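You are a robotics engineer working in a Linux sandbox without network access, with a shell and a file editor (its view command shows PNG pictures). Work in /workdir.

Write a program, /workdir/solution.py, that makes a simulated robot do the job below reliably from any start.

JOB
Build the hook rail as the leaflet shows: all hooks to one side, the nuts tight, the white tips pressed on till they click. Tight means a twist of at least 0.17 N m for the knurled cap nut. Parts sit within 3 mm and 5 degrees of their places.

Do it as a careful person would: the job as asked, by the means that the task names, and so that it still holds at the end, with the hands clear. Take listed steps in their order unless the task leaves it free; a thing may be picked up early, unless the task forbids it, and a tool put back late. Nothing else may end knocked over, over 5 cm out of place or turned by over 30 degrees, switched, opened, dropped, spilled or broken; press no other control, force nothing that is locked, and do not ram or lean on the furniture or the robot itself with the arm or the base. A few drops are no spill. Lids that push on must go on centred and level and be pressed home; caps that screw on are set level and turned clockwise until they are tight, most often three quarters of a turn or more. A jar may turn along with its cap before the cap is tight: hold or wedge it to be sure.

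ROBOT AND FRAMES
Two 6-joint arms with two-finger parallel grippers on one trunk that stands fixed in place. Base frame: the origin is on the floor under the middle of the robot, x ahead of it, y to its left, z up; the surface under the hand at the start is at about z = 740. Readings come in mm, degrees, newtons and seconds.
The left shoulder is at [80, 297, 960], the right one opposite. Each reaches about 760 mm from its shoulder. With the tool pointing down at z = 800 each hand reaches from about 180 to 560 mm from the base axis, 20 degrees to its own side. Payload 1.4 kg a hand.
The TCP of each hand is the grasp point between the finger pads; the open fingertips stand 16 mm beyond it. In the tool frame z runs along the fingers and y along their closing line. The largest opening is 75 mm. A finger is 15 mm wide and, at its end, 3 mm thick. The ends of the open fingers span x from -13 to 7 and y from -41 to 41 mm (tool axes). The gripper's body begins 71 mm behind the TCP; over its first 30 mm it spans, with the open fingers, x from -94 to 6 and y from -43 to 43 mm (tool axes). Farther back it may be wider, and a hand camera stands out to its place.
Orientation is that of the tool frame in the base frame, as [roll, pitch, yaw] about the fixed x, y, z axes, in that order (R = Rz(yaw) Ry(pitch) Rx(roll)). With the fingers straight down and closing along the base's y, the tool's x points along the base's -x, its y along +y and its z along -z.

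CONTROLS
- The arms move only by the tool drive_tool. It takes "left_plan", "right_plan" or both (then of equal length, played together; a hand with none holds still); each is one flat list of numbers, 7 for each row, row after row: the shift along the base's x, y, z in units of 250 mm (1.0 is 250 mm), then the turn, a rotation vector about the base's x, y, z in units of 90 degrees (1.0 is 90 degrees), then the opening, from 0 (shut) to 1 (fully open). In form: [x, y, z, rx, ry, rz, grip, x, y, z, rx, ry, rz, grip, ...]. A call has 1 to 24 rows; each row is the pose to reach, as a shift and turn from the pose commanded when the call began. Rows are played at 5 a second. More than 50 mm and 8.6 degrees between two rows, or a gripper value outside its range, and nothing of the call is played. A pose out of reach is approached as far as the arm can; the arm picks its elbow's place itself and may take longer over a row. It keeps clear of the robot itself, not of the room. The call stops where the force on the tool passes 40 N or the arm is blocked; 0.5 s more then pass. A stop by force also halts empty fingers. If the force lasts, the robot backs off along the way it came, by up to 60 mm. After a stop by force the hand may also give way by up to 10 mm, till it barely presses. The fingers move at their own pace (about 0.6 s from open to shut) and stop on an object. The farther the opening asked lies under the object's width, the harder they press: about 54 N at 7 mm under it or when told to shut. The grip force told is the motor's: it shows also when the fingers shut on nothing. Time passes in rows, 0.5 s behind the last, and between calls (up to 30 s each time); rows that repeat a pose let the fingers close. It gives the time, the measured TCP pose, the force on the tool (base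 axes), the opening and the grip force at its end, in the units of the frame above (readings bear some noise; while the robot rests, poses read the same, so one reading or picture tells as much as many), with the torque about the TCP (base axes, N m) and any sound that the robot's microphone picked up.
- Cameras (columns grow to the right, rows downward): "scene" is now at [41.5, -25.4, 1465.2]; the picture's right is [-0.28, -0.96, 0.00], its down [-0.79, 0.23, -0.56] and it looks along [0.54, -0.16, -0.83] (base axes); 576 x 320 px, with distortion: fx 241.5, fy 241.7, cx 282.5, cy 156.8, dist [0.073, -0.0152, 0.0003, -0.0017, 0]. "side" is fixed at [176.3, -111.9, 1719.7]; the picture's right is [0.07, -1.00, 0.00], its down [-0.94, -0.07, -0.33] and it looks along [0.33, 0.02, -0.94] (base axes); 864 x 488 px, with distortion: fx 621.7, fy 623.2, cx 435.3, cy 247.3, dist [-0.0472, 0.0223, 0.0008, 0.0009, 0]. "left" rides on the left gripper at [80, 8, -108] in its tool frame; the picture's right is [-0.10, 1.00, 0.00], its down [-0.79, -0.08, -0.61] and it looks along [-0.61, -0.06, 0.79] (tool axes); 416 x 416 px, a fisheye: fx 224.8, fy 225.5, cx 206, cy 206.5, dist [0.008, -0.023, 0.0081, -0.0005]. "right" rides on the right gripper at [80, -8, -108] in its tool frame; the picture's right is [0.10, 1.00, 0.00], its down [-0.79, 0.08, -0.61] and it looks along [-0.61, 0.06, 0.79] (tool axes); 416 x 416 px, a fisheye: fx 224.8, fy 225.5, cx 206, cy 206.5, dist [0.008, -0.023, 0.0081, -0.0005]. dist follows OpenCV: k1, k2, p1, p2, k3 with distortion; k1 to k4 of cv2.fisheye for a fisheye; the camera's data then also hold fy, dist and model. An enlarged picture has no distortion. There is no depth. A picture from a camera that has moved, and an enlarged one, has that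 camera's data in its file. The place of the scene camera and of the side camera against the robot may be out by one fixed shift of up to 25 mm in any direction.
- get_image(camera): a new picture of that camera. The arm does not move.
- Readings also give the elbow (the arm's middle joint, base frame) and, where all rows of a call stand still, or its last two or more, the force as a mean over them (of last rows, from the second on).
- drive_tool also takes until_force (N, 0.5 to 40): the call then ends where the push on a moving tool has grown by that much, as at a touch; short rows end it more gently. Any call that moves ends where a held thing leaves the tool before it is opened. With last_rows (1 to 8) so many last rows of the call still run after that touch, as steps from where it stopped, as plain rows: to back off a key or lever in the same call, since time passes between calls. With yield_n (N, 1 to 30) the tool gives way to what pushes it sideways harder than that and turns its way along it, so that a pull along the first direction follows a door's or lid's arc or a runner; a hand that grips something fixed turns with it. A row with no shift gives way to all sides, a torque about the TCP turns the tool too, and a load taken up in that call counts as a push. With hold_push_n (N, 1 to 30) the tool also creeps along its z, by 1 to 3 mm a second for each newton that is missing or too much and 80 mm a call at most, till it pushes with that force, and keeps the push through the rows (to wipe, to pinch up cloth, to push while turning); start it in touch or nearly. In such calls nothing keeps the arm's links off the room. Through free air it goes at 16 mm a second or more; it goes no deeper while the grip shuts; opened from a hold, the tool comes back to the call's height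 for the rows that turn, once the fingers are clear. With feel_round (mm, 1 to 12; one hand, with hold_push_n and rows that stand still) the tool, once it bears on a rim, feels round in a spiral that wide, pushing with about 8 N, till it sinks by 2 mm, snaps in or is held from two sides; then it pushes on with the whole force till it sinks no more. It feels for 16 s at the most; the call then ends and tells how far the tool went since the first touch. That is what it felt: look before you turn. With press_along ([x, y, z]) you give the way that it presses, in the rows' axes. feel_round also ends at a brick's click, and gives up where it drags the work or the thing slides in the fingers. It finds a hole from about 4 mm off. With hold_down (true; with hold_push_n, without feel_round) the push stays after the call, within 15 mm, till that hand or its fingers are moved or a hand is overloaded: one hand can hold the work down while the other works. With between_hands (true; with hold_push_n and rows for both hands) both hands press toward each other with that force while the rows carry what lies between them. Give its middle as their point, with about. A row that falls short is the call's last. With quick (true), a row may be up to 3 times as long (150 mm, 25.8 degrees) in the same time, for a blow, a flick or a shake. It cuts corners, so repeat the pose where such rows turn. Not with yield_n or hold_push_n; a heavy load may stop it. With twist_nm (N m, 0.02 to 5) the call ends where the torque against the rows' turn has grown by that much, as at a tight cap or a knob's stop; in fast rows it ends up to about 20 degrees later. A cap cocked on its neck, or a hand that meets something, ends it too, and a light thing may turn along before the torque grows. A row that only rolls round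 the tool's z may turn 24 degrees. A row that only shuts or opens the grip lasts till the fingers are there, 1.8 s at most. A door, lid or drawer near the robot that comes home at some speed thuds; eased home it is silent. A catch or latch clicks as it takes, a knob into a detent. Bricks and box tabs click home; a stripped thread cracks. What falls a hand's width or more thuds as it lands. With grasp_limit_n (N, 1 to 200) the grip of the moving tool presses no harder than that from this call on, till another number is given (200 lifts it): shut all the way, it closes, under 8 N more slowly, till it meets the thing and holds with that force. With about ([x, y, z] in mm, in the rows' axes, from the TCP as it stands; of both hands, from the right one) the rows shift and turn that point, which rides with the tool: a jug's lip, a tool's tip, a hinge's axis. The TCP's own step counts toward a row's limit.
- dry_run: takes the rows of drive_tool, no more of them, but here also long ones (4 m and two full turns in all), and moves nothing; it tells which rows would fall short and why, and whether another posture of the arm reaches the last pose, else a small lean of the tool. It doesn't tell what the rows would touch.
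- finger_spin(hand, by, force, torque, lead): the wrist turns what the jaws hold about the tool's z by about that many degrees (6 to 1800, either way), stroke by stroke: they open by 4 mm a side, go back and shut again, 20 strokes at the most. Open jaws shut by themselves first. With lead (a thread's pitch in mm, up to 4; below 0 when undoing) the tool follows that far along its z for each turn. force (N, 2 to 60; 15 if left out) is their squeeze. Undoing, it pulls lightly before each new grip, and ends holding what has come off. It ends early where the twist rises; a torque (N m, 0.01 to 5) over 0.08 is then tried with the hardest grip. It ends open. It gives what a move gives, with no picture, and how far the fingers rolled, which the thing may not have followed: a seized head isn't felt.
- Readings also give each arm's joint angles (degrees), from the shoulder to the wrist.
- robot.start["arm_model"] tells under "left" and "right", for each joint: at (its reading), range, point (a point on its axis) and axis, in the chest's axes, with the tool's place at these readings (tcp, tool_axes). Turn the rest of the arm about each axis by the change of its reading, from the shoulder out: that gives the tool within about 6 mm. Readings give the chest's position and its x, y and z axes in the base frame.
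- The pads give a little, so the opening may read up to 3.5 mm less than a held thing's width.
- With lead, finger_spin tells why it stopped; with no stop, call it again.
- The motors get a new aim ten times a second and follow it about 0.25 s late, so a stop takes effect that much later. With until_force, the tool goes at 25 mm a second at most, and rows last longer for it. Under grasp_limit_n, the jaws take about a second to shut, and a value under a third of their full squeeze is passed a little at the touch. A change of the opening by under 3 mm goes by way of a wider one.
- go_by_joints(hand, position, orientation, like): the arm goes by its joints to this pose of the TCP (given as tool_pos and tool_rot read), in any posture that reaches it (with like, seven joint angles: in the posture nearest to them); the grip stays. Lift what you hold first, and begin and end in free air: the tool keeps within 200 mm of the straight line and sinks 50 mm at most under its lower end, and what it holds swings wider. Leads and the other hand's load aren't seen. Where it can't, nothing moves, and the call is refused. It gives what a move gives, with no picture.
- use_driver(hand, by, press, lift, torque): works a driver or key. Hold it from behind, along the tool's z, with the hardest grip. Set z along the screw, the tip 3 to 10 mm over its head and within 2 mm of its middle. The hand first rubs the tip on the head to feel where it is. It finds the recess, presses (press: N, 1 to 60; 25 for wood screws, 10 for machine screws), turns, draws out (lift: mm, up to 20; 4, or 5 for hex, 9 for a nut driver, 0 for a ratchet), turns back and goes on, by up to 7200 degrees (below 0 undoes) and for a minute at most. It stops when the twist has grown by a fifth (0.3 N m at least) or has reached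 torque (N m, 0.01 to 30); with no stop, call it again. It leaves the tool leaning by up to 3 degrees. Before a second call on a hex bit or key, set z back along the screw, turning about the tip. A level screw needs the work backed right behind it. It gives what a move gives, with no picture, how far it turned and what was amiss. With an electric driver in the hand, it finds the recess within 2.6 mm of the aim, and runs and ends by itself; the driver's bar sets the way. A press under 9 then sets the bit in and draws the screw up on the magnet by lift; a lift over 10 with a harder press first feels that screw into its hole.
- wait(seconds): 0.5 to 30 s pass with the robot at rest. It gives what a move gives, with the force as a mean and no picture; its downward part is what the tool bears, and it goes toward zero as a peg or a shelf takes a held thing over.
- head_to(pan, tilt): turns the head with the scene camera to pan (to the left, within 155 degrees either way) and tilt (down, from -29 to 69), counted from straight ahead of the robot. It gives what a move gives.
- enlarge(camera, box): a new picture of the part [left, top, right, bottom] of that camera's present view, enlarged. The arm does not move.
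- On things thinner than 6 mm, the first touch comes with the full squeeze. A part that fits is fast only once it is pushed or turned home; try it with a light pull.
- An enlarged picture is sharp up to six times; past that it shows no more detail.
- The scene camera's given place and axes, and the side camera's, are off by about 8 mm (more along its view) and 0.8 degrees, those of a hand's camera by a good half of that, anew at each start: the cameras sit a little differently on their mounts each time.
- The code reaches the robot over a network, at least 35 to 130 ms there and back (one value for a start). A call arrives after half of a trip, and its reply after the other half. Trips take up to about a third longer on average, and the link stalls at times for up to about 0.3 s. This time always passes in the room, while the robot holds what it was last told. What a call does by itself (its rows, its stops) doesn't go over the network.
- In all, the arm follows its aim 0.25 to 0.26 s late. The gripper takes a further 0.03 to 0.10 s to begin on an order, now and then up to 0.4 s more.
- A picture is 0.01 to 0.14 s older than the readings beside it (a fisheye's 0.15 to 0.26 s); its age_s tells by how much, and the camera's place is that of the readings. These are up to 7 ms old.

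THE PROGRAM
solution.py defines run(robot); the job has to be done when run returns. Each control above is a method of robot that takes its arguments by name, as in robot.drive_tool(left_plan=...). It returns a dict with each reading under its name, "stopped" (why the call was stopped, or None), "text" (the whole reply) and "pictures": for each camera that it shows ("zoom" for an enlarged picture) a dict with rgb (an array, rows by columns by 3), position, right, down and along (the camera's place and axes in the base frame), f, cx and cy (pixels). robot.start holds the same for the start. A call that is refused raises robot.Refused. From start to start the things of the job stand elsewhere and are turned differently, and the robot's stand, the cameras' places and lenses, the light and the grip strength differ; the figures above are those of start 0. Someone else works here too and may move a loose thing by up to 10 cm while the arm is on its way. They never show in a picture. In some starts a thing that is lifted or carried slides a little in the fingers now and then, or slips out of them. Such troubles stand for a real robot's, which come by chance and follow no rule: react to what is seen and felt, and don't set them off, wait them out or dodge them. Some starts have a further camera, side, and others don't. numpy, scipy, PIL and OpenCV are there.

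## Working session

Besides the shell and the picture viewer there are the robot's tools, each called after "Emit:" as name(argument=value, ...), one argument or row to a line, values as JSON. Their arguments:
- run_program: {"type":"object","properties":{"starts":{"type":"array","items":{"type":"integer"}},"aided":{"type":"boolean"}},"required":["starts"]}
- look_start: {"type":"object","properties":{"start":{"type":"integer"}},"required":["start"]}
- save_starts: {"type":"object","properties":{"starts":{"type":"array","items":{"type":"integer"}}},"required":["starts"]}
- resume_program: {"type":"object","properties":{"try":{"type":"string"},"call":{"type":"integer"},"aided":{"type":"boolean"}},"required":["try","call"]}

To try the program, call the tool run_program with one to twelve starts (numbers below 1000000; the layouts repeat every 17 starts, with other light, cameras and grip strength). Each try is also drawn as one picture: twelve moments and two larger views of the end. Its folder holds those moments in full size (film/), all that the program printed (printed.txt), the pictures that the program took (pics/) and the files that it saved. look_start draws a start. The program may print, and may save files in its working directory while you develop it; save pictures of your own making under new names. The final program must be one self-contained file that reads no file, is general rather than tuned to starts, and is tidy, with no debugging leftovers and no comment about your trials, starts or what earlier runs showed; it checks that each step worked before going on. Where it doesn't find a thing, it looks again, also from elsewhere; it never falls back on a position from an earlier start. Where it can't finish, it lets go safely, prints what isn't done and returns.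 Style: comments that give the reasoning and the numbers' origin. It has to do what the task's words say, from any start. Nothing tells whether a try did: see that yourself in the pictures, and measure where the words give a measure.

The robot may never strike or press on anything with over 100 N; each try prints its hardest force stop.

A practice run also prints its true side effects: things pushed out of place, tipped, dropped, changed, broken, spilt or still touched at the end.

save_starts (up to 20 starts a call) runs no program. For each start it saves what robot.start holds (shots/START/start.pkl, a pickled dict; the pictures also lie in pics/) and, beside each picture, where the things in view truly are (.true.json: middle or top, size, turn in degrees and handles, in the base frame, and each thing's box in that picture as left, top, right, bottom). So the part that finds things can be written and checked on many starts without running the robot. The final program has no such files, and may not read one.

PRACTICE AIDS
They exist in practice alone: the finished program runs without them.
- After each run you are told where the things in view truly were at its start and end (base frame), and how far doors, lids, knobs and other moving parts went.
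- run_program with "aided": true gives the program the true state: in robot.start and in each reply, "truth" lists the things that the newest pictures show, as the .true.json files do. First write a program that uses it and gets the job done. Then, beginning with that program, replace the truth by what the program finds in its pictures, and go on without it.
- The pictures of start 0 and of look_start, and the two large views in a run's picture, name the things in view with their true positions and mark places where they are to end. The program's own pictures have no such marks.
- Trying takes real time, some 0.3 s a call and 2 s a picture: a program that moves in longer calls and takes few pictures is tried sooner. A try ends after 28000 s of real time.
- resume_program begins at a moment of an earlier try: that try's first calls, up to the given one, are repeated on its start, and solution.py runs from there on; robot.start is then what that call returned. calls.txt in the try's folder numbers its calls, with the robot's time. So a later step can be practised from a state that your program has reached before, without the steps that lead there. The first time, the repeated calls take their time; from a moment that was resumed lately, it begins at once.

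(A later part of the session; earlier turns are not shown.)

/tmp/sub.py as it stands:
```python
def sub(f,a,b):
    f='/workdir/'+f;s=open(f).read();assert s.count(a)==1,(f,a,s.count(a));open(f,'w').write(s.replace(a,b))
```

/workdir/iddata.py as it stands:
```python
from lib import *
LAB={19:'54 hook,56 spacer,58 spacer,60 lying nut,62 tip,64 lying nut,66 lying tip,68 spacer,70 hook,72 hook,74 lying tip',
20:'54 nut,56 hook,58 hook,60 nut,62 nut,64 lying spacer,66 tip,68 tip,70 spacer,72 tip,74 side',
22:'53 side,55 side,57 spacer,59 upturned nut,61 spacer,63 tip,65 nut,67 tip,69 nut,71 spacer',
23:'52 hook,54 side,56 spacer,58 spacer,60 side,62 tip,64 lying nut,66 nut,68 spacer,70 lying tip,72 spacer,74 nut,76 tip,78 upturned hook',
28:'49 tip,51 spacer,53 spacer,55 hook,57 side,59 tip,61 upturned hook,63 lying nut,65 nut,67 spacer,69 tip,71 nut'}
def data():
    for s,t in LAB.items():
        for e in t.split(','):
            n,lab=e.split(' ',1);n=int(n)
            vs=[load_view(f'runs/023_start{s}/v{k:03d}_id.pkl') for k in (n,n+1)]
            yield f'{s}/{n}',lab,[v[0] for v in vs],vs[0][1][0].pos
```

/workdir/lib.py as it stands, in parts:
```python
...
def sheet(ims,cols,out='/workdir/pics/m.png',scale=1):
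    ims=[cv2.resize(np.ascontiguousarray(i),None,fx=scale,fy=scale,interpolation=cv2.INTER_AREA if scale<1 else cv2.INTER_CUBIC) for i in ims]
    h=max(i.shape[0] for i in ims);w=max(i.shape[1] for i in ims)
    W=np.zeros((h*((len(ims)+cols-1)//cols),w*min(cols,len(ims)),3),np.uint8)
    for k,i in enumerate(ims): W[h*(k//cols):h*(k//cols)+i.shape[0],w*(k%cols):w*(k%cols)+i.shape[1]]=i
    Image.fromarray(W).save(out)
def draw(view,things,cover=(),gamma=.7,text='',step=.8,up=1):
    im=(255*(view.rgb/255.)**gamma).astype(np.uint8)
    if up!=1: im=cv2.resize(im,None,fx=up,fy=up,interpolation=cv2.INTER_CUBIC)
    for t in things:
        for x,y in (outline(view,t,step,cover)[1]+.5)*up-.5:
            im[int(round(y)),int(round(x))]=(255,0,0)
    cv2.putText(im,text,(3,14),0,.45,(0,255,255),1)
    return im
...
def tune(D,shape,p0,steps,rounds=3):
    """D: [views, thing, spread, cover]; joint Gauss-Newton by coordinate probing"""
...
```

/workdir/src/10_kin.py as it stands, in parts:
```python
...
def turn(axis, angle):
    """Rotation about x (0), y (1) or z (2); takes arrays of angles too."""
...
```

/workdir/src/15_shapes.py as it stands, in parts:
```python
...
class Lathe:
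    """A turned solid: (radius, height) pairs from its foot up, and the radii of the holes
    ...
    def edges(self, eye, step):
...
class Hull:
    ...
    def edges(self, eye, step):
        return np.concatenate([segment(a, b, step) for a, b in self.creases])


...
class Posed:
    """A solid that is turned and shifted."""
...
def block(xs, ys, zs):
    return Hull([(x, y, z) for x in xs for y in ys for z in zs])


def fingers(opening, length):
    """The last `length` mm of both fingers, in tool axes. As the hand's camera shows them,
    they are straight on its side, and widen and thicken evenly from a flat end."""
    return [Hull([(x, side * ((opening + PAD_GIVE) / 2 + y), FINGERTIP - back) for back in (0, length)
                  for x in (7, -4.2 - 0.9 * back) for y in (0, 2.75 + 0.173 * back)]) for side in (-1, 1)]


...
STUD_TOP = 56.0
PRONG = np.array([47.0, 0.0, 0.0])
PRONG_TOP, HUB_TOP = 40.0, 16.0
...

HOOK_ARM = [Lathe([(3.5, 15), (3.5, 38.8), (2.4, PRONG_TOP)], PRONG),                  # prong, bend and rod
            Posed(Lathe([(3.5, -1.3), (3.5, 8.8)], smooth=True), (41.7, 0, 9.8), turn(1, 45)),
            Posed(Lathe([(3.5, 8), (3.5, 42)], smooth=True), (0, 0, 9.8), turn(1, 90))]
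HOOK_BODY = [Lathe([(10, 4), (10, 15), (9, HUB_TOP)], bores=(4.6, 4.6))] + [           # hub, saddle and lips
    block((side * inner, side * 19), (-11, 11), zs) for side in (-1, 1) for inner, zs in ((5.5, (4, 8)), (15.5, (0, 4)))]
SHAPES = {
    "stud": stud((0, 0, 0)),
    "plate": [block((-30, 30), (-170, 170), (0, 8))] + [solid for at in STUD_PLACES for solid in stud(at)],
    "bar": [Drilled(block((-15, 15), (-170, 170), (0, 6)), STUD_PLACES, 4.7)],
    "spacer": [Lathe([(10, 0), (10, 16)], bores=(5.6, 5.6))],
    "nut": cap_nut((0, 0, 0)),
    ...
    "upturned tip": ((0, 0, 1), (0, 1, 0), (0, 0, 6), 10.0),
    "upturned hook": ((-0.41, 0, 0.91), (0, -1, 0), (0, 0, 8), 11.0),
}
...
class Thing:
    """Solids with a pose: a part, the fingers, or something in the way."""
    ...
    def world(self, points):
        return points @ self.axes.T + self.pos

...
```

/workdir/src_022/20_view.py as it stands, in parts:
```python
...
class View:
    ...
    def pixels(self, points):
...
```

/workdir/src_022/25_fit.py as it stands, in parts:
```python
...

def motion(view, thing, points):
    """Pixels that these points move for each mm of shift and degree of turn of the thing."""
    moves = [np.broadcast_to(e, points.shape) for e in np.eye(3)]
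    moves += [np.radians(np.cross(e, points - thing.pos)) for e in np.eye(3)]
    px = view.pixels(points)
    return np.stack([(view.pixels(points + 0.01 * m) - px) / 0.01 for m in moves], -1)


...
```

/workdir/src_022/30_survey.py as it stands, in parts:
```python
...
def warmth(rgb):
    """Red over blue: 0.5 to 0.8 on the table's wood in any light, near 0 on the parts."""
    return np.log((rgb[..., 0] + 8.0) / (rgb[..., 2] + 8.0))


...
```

View /workdir/pics/m.png

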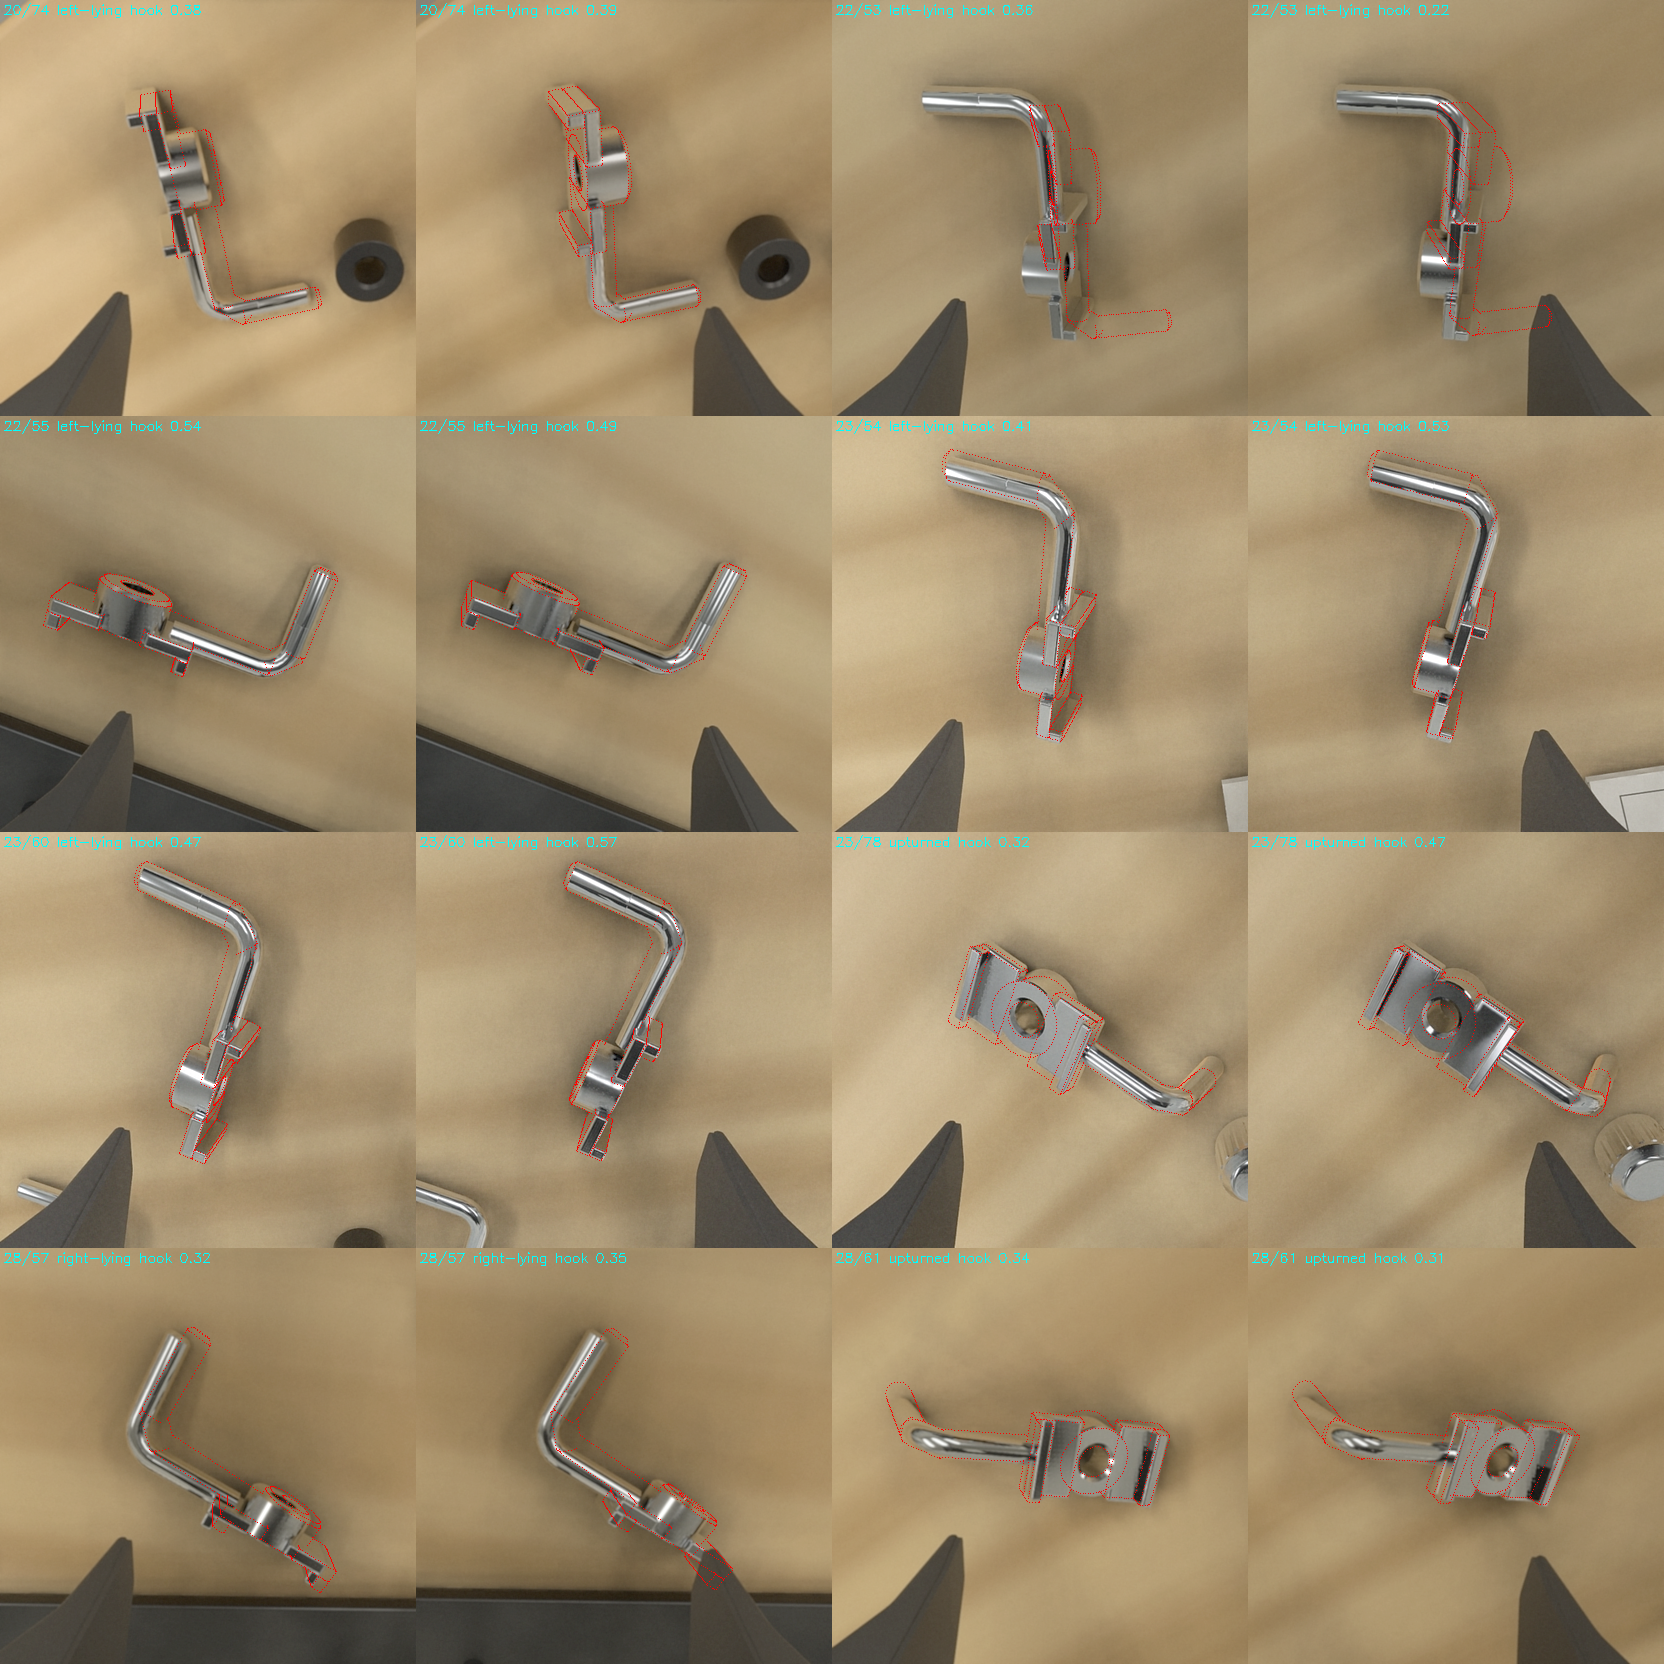

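```bash
cd /workdir && cat > /tmp/b.py <<'E'
from iddata import *
R={r[0]:r for r in pickle.load(open('/tmp/id.pkl','rb'))}
def shape(p):
    rz,b,px,top,hub,lip,sad,r=p
    arm=[Lathe([(r,rz+b),(r,top-1.2),(r-1.1,top)],(px,0,0)),
      Posed(Lathe([(r,-1.3),(r,b*1.414+1.3)],smooth=True),(px-b,0,rz),turn(1,45)),
      Posed(Lathe([(r,8),(r,px-b+.3)],smooth=True),(0,0,rz),turn(1,90))]
    return arm+[Lathe([(10,4),(10,hub-1),(9,hub)],bores=(4.6,4.6))]+[block((side*inner,side*19),(-11,11),zs) for side in(-1,1) for inner,zs in((5.5,(4,sad)),(15.5,(lip,4)))]
D=[]
for name,lab,views,mid in data():
    if name not in('20/74','22/55','23/54','23/60','23/78','28/61','19/54','20/56','23/52','28/55'): continue
    out=R[name][2]
    s,k,a,b=max((((a[2]+b[2])/2,k,a,b) for k in out if k.endswith('hook') for a,b in out[k]),key=lambda e:e[0])
    for v,t in zip(views,(a,b)):
        if name=='20/74' and t is a: continue
        P=SHAPES[k][0] if k!='hook' else Posed(None,(0,0,0),np.eye(3))
        D.append([[v],Thing('hook',t[0]+t[1]@P.pos,t[1]@P.axes),[2,2,1.5,2,2,2],[Thing('fingers',*v.tool,fingers(75,80))]])
p=tune(D,shape,[8.3,5.3,47,40,16,0,8,3.5],[.6,.8,.6,.6,.5,.4,.4,.2],3)
for e in D: print(e[1].axes[2].round(2),e[1].pos[2].round(1),e[1].match.round(2))
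sheet([draw(e[0][0],[e[1]]) for e in D[:12]],4)
E
OMP_NUM_THREADS=1 timeout 570 python3 /tmp/b.py
```

```text
0 [ 7.7  6.1 46.4 40.  16.   0.4  7.6  3.3] 0.3476
1 [ 7.7   5.22 46.07 40.   16.    0.4   7.6   3.41] 0.3596
2 [ 7.7   5.22 46.07 40.36 16.    0.52  7.6   3.41] 0.3673
[-0.01  0.01  1.  ] 739.4 0.61
[-0.    0.01  1.  ] 739.3 0.77
[ 0.   -0.01  1.  ] 740.5 0.68
[ 0.02 -0.    1.  ] 738.5 0.61
[-0.01 -0.97 -0.22] 752.1 0.44
[ 0.02 -0.98 -0.22] 751.6 0.62
[-0.02 -0.98 -0.21] 751.7 0.66
[-0.01  0.01  1.  ] 739.2 0.76
[-0.    0.01  1.  ] 738.5 0.7
[ 0.01 -0.98 -0.21] 752.0 0.48
[-0.01 -0.98 -0.19] 752.9 0.62
[-0.   -0.98 -0.2 ] 751.8 0.64
[ 0.   -0.98 -0.19] 750.8 0.65
[ 0.41  0.01 -0.91] 758.4 0.38
[ 0.44 -0.   -0.9 ] 758.2 0.49
[-0.01 -0.02  1.  ] 739.7 0.62
[0.   0.02 1.  ] 739.2 0.6
[ 0.42 -0.01 -0.91] 758.4 0.32
[ 0.42 -0.01 -0.91] 758.3 0.31
```

View /workdir/pics/m.png

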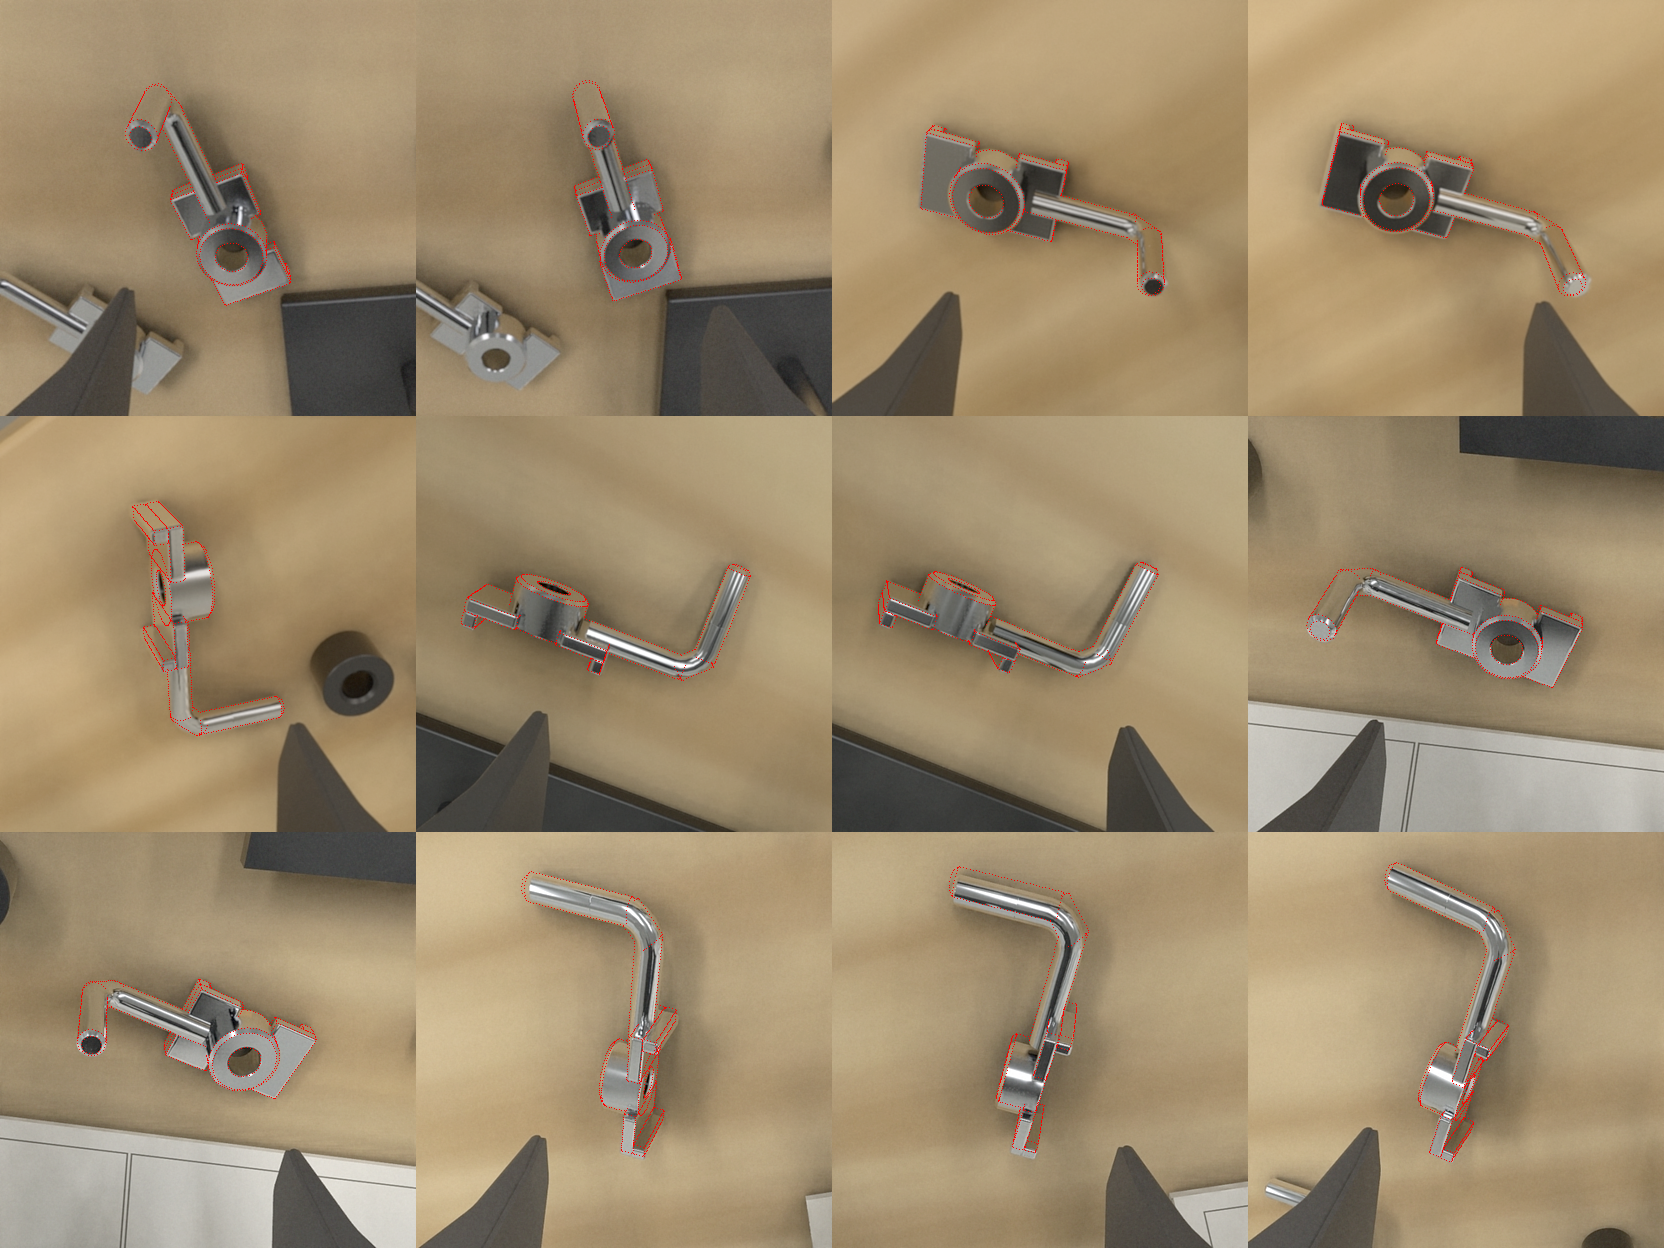

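```bash
cd /workdir && python3 - <<'E'
from sub import sub
sub('src/15_shapes.py','''[Lathe([(3.5, 15), (3.5, 38.8), (2.4, PRONG_TOP)], PRONG),                  # prong, bend and rod
            Posed(Lathe([(3.5, -1.3), (3.5, 8.8)], smooth=True), (41.7, 0, 9.8), turn(1, 45)),
            Posed(Lathe([(3.5, 8), (3.5, 42)], smooth=True), (0, 0, 9.8), turn(1, 90))]''','''[Lathe([(3.5, 13), (3.5, 38.8), (2.4, PRONG_TOP)], PRONG),                  # prong, bend and rod
            Posed(Lathe([(3.5, -1.3), (3.5, 8.7)], smooth=True), (41, 0, 7.7), turn(1, 45)),
            Posed(Lathe([(3.5, 8), (3.5, 41.3)], smooth=True), (0, 0, 7.7), turn(1, 90))]''')
sub('src/15_shapes.py','PRONG = np.array([47.0','PRONG = np.array([46.3')
sub('src/15_shapes.py','((5.5, (4, 8)), (15.5, (0, 4)))]\nSHAPES','((5.5, (4, 7.7)), (15.5, (0.3, 4)))]\nSHAPES')
sub('src/15_shapes.py','(0, 0, 8), 11.0)','(0, 0, 8), 11.3)')
sub('src/25_fit.py','''def motion(view, thing, points):''','''def silhouette(view, things, margin=0):
    """The pixels that these things cover, and that many round them."""
    mask = np.zeros(view.size[::-1], np.uint8)
    for thing in things:
        for solid in thing.solids:
            points = thing.world(solid.edges((view.pos - thing.pos) @ thing.axes, 2.0)[:, :3])
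            px = view.pixels(points[(points - view.pos) @ view.axes[:, 2] > 20])
            if len(px):
                cv2.fillConvexPoly(mask, cv2.convexHull(np.round(px).astype(np.int32)), 1)
    return cv2.dilate(mask, cv2.getStructuringElement(cv2.MORPH_ELLIPSE, (2 * margin + 1,) * 2)) > 0


def motion(view, thing, points):''')
E
OMP_NUM_THREADS=1 OPENBLAS_NUM_THREADS=1 timeout 570 python3 /tmp/a.py > /tmp/a.out; grep hook /tmp/a.out | head -30
cat > /tmp/c.py <<'E'
from iddata import *
R={r[0]:r for r in pickle.load(open('/tmp/id.pkl','rb'))}
ims=[]
for name,lab,views,mid in data():
    v=views[0];soft=cv2.GaussianBlur(v.rgb.astype(np.float32),(0,0),1.5);w=warmth(soft);wood=w>.35
    rel=w/np.median(w[wood]);light=soft[...,1]/np.median(soft[...,1][wood])
    out=R[name][2]
    ks=[k for k in out if k==lab or lab=='side' and k.endswith('-lying hook')]
    s,k,a,b=max((((a[2]+b[2])/2,k,a,b) for k in ks for a,b in out[k]),key=lambda e:e[0])
    m=silhouette(v,[Thing(k,a[0],a[1])])
    print(name,lab.ljust(14),'%.2f'%s,'warm',np.percentile(rel[m],[10,25,50,75,90]).round(2),'light',np.percentile(light[m],[10,25,50,75,90]).round(2))
E
python3 /tmp/c.py | sort -k2,3
```

```text
19/54 hook           hook 0.62 | tip 0.48 | lying tip 0.47 | spacer 0.39 17
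19/70 hook           hook 0.54 | tip 0.50 | lying tip 0.48 | spacer 0.46 16
19/72 hook           lying tip 0.55 | spacer 0.53 | lying spacer 0.49 | hook 0.49 16
20/56 hook           hook 0.61 | spacer 0.52 | tip 0.46 | lying tip 0.42 15
20/58 hook           hook 0.61 | spacer 0.60 | lying tip 0.44 | tip 0.43 16
20/74 side           upturned tip 0.43 | tip 0.42 | lying tip 0.42 | right-lying hook 0.41 16
22/53 side           lying tip 0.42 | tip 0.37 | upturned tip 0.36 | left-lying hook 0.30 16
22/55 side           lying tip 0.52 | right-lying hook 0.50 | left-lying hook 0.44 | upturned tip 0.38 16
23/52 hook           hook 0.72 | spacer 0.54 | lying spacer 0.46 | lying tip 0.43 15
23/54 side           left-lying hook 0.57 | lying tip 0.48 | upturned tip 0.47 | tip 0.46 15
23/60 side           left-lying hook 0.55 | tip 0.53 | upturned tip 0.44 | lying spacer 0.43 15
23/78 upturned hook  upturned hook 0.45 | lying tip 0.45 | tip 0.38 | left-lying hook 0.34 13
28/55 hook           spacer 0.53 | hook 0.52 | lying tip 0.46 | tip 0.42 16
28/57 side           lying tip 0.51 | tip 0.46 | lying spacer 0.43 | right-lying hook 0.38 17
28/61 upturned hook  tip 0.43 | lying tip 0.42 | lying spacer 0.40 | upturned nut 0.35 17
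19/72 hook           0.49 warm [-0.03  0.04  0.13  0.66  0.95] light [0.24 0.36 0.58 0.88 1.  ]
28/55 hook           0.52 warm [0.2  0.23 0.3  0.79 1.04] light [0.22 0.4  0.66 0.84 0.95]
19/70 hook           0.54 warm [0.06 0.1  0.17 0.73 1.01] light [0.3  0.44 0.67 0.84 0.96]
20/56 hook           0.61 warm [0.22 0.27 0.3  0.78 1.09] light [0.28 0.45 0.64 0.8  0.94]
20/58 hook           0.61 warm [0.23 0.26 0.32 0.76 1.03] light [0.34 0.44 0.67 0.85 0.93]
19/54 hook           0.62 warm [0.05 0.08 0.14 0.8  1.02] light [0.36 0.53 0.73 0.89 1.02]
23/52 hook           0.72 warm [-0.01  0.03  0.09  0.81  1.08] light [0.5  0.73 0.89 1.09 1.26]
19/60 lying nut      0.55 warm [0.   0.05 0.23 0.78 0.95] light [0.61 0.73 0.87 0.95 1.09]
19/64 lying nut      0.37 warm [0.04 0.1  0.41 0.95 1.01] light [0.63 0.73 0.86 0.98 1.08]
23/64 lying nut      0.49 warm [-0.03  0.01  0.15  0.71  0.97] light [0.49 0.6  0.78 0.86 0.94]
28/63 lying nut      0.65 warm [0.2  0.24 0.44 0.89 1.02] light [0.56 0.7  0.83 0.92 1.01]
20/64 lying spacer   0.80 warm [0.2  0.23 0.38 0.85 1.  ] light [0.25 0.28 0.31 0.35 0.45]
19/66 lying tip      0.97 warm [0.1  0.11 0.16 0.32 0.48] light [0.9  1.05 1.33 1.51 1.56]
19/74 lying tip      0.83 warm [0.07 0.08 0.1  0.19 0.35] light [1.15 1.35 1.52 1.62 1.67]
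23/70 lying tip      1.00 warm [0.07 0.08 0.1  0.2  0.36] light [1.02 1.18 1.38 1.48 1.53]
20/62 nut            0.50 warm [0.2  0.23 0.43 0.95 1.  ] light [0.32 0.58 0.82 0.93 0.97]
28/71 nut            0.51 warm [0.21 0.25 0.32 0.98 1.19] light [0.31 0.58 0.74 0.88 1.02]
20/54 nut            0.53 warm [0.2  0.24 0.97 1.01 1.05] light [0.78 0.83 0.88 1.12 1.2 ]
28/65 nut            0.53 warm [0.2  0.24 0.4  0.99 1.11] light [0.32 0.61 0.77 0.85 0.93]
20/60 nut            0.54 warm [0.19 0.23 0.39 1.02 1.1 ] light [0.31 0.6  0.77 0.86 0.94]
22/69 nut            0.54 warm [0.04 0.1  0.31 1.13 1.37] light [0.67 0.74 0.82 0.98 1.11]
23/66 nut            0.55 warm [0.02 0.06 0.29 0.96 1.04] light [0.41 0.66 0.79 0.89 1.03]
22/65 nut            0.56 warm [0.02 0.08 0.28 1.03 1.12] light [0.31 0.59 0.78 0.87 0.95]
23/74 nut            0.59 warm [-0.02  0.03  0.35  0.95  0.99] light [0.24 0.43 0.77 0.9  0.97]
22/53 side           0.30 warm [0.08 0.56 0.96 1.01 1.07] light [0.53 0.63 0.72 0.91 1.01]
28/57 side           0.38 warm [0.14 0.21 0.4  0.92 1.04] light [0.46 0.58 0.72 0.85 1.02]
20/74 side           0.41 warm [0.23 0.36 0.93 1.01 1.06] light [0.37 0.51 0.73 1.01 1.16]
22/55 side           0.50 warm [0.05 0.11 0.53 1.1  1.13] light [0.43 0.6  0.72 0.82 0.9 ]
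23/60 side           0.55 warm [-0.02  0.04  0.2   0.83  1.  ] light [0.6  0.73 0.86 1.01 1.13]
23/54 side           0.57 warm [-0.01  0.05  0.23  0.9   1.02] light [0.57 0.75 0.89 1.   1.11]
23/56 spacer         0.75 warm [-0.02  0.01  0.31  0.91  0.97] light [0.16 0.22 0.25 0.38 0.49]
23/68 spacer         0.77 warm [0.   0.04 0.59 0.86 1.01] light [0.2  0.22 0.3  0.33 0.43]
19/58 spacer         0.79 warm [0.02 0.05 0.72 0.85 1.01] light [0.19 0.21 0.27 0.33 0.43]
19/68 spacer         0.79 warm [0.02 0.06 0.46 0.84 0.92] light [0.11 0.24 0.27 0.34 0.46]
22/57 spacer         0.79 warm [-0.01  0.01  0.37  0.89  0.97] light [0.13 0.22 0.24 0.38 0.48]
22/61 spacer         0.80 warm [0.03 0.07 0.47 0.96 1.18] light [0.11 0.21 0.24 0.3  0.42]
19/56 spacer         0.81 warm [0.03 0.08 0.8  0.89 1.  ] light [0.16 0.18 0.21 0.32 0.39]
28/67 spacer         0.81 warm [0.18 0.21 0.52 0.94 1.01] light [0.14 0.2  0.22 0.34 0.43]
23/58 spacer         0.82 warm [0.   0.04 0.54 0.79 0.93] light [0.2  0.24 0.32 0.35 0.46]
23/72 spacer         0.82 warm [-0.04 -0.01  0.36  1.    1.09] light [0.18 0.24 0.27 0.34 0.45]
28/53 spacer         0.82 warm [0.19 0.21 0.49 0.82 0.91] light [0.16 0.24 0.3  0.33 0.45]
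20/70 spacer         0.83 warm [0.17 0.18 0.47 1.04 1.11] light [0.18 0.25 0.28 0.36 0.48]
28/51 spacer         0.83 warm [0.19 0.23 0.78 0.87 0.97] light [0.21 0.22 0.27 0.33 0.44]
22/71 spacer         0.85 warm [-0.02  0.01  0.4   1.01  1.11] light [0.18 0.24 0.25 0.34 0.46]
19/62 tip            0.91 warm [0.08 0.09 0.14 0.33 0.47] light [0.99 1.17 1.47 1.6  1.67]
20/66 tip            0.94 warm [0.25 0.26 0.28 0.45 0.59] light [0.98 1.14 1.42 1.54 1.58]
28/69 tip            0.94 warm [0.23 0.24 0.29 0.47 0.59] light [1.01 1.1  1.35 1.47 1.52]
20/72 tip            0.96 warm [0.23 0.24 0.28 0.45 0.58] light [1.02 1.13 1.41 1.52 1.56]
28/59 tip            0.96 warm [0.22 0.23 0.29 0.46 0.57] light [1.01 1.11 1.37 1.49 1.54]
22/67 tip            0.98 warm [0.09 0.1  0.16 0.41 0.54] light [0.91 1.05 1.33 1.46 1.51]
23/62 tip            0.99 warm [0.08 0.09 0.2  0.31 0.44] light [0.98 1.07 1.35 1.57 1.62]
28/49 tip            0.99 warm [0.23 0.26 0.43 0.49 0.58] light [0.91 1.04 1.22 1.52 1.6 ]
20/68 tip            1.00 warm [0.26 0.26 0.3  0.45 0.58] light [0.98 1.11 1.37 1.49 1.53]
22/63 tip            1.00 warm [0.1  0.11 0.17 0.36 0.49] light [0.93 1.05 1.36 1.48 1.51]
23/76 tip            1.00 warm [0.09 0.1  0.15 0.37 0.51] light [0.86 1.   1.31 1.41 1.43]
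23/78 upturned hook  0.45 warm [-0.06 -0.03  0.05  0.96  1.08] light [0.53 0.71 0.86 0.95 0.99]
28/61 upturned hook  0.32 warm [0.18 0.2  0.25 0.88 1.01] light [0.44 0.63 0.82 0.91 0.96]
22/59 upturned nut   0.72 warm [-0.02  0.05  0.09  0.83  1.02] light [0.23 0.34 0.57 0.81 0.94]
```

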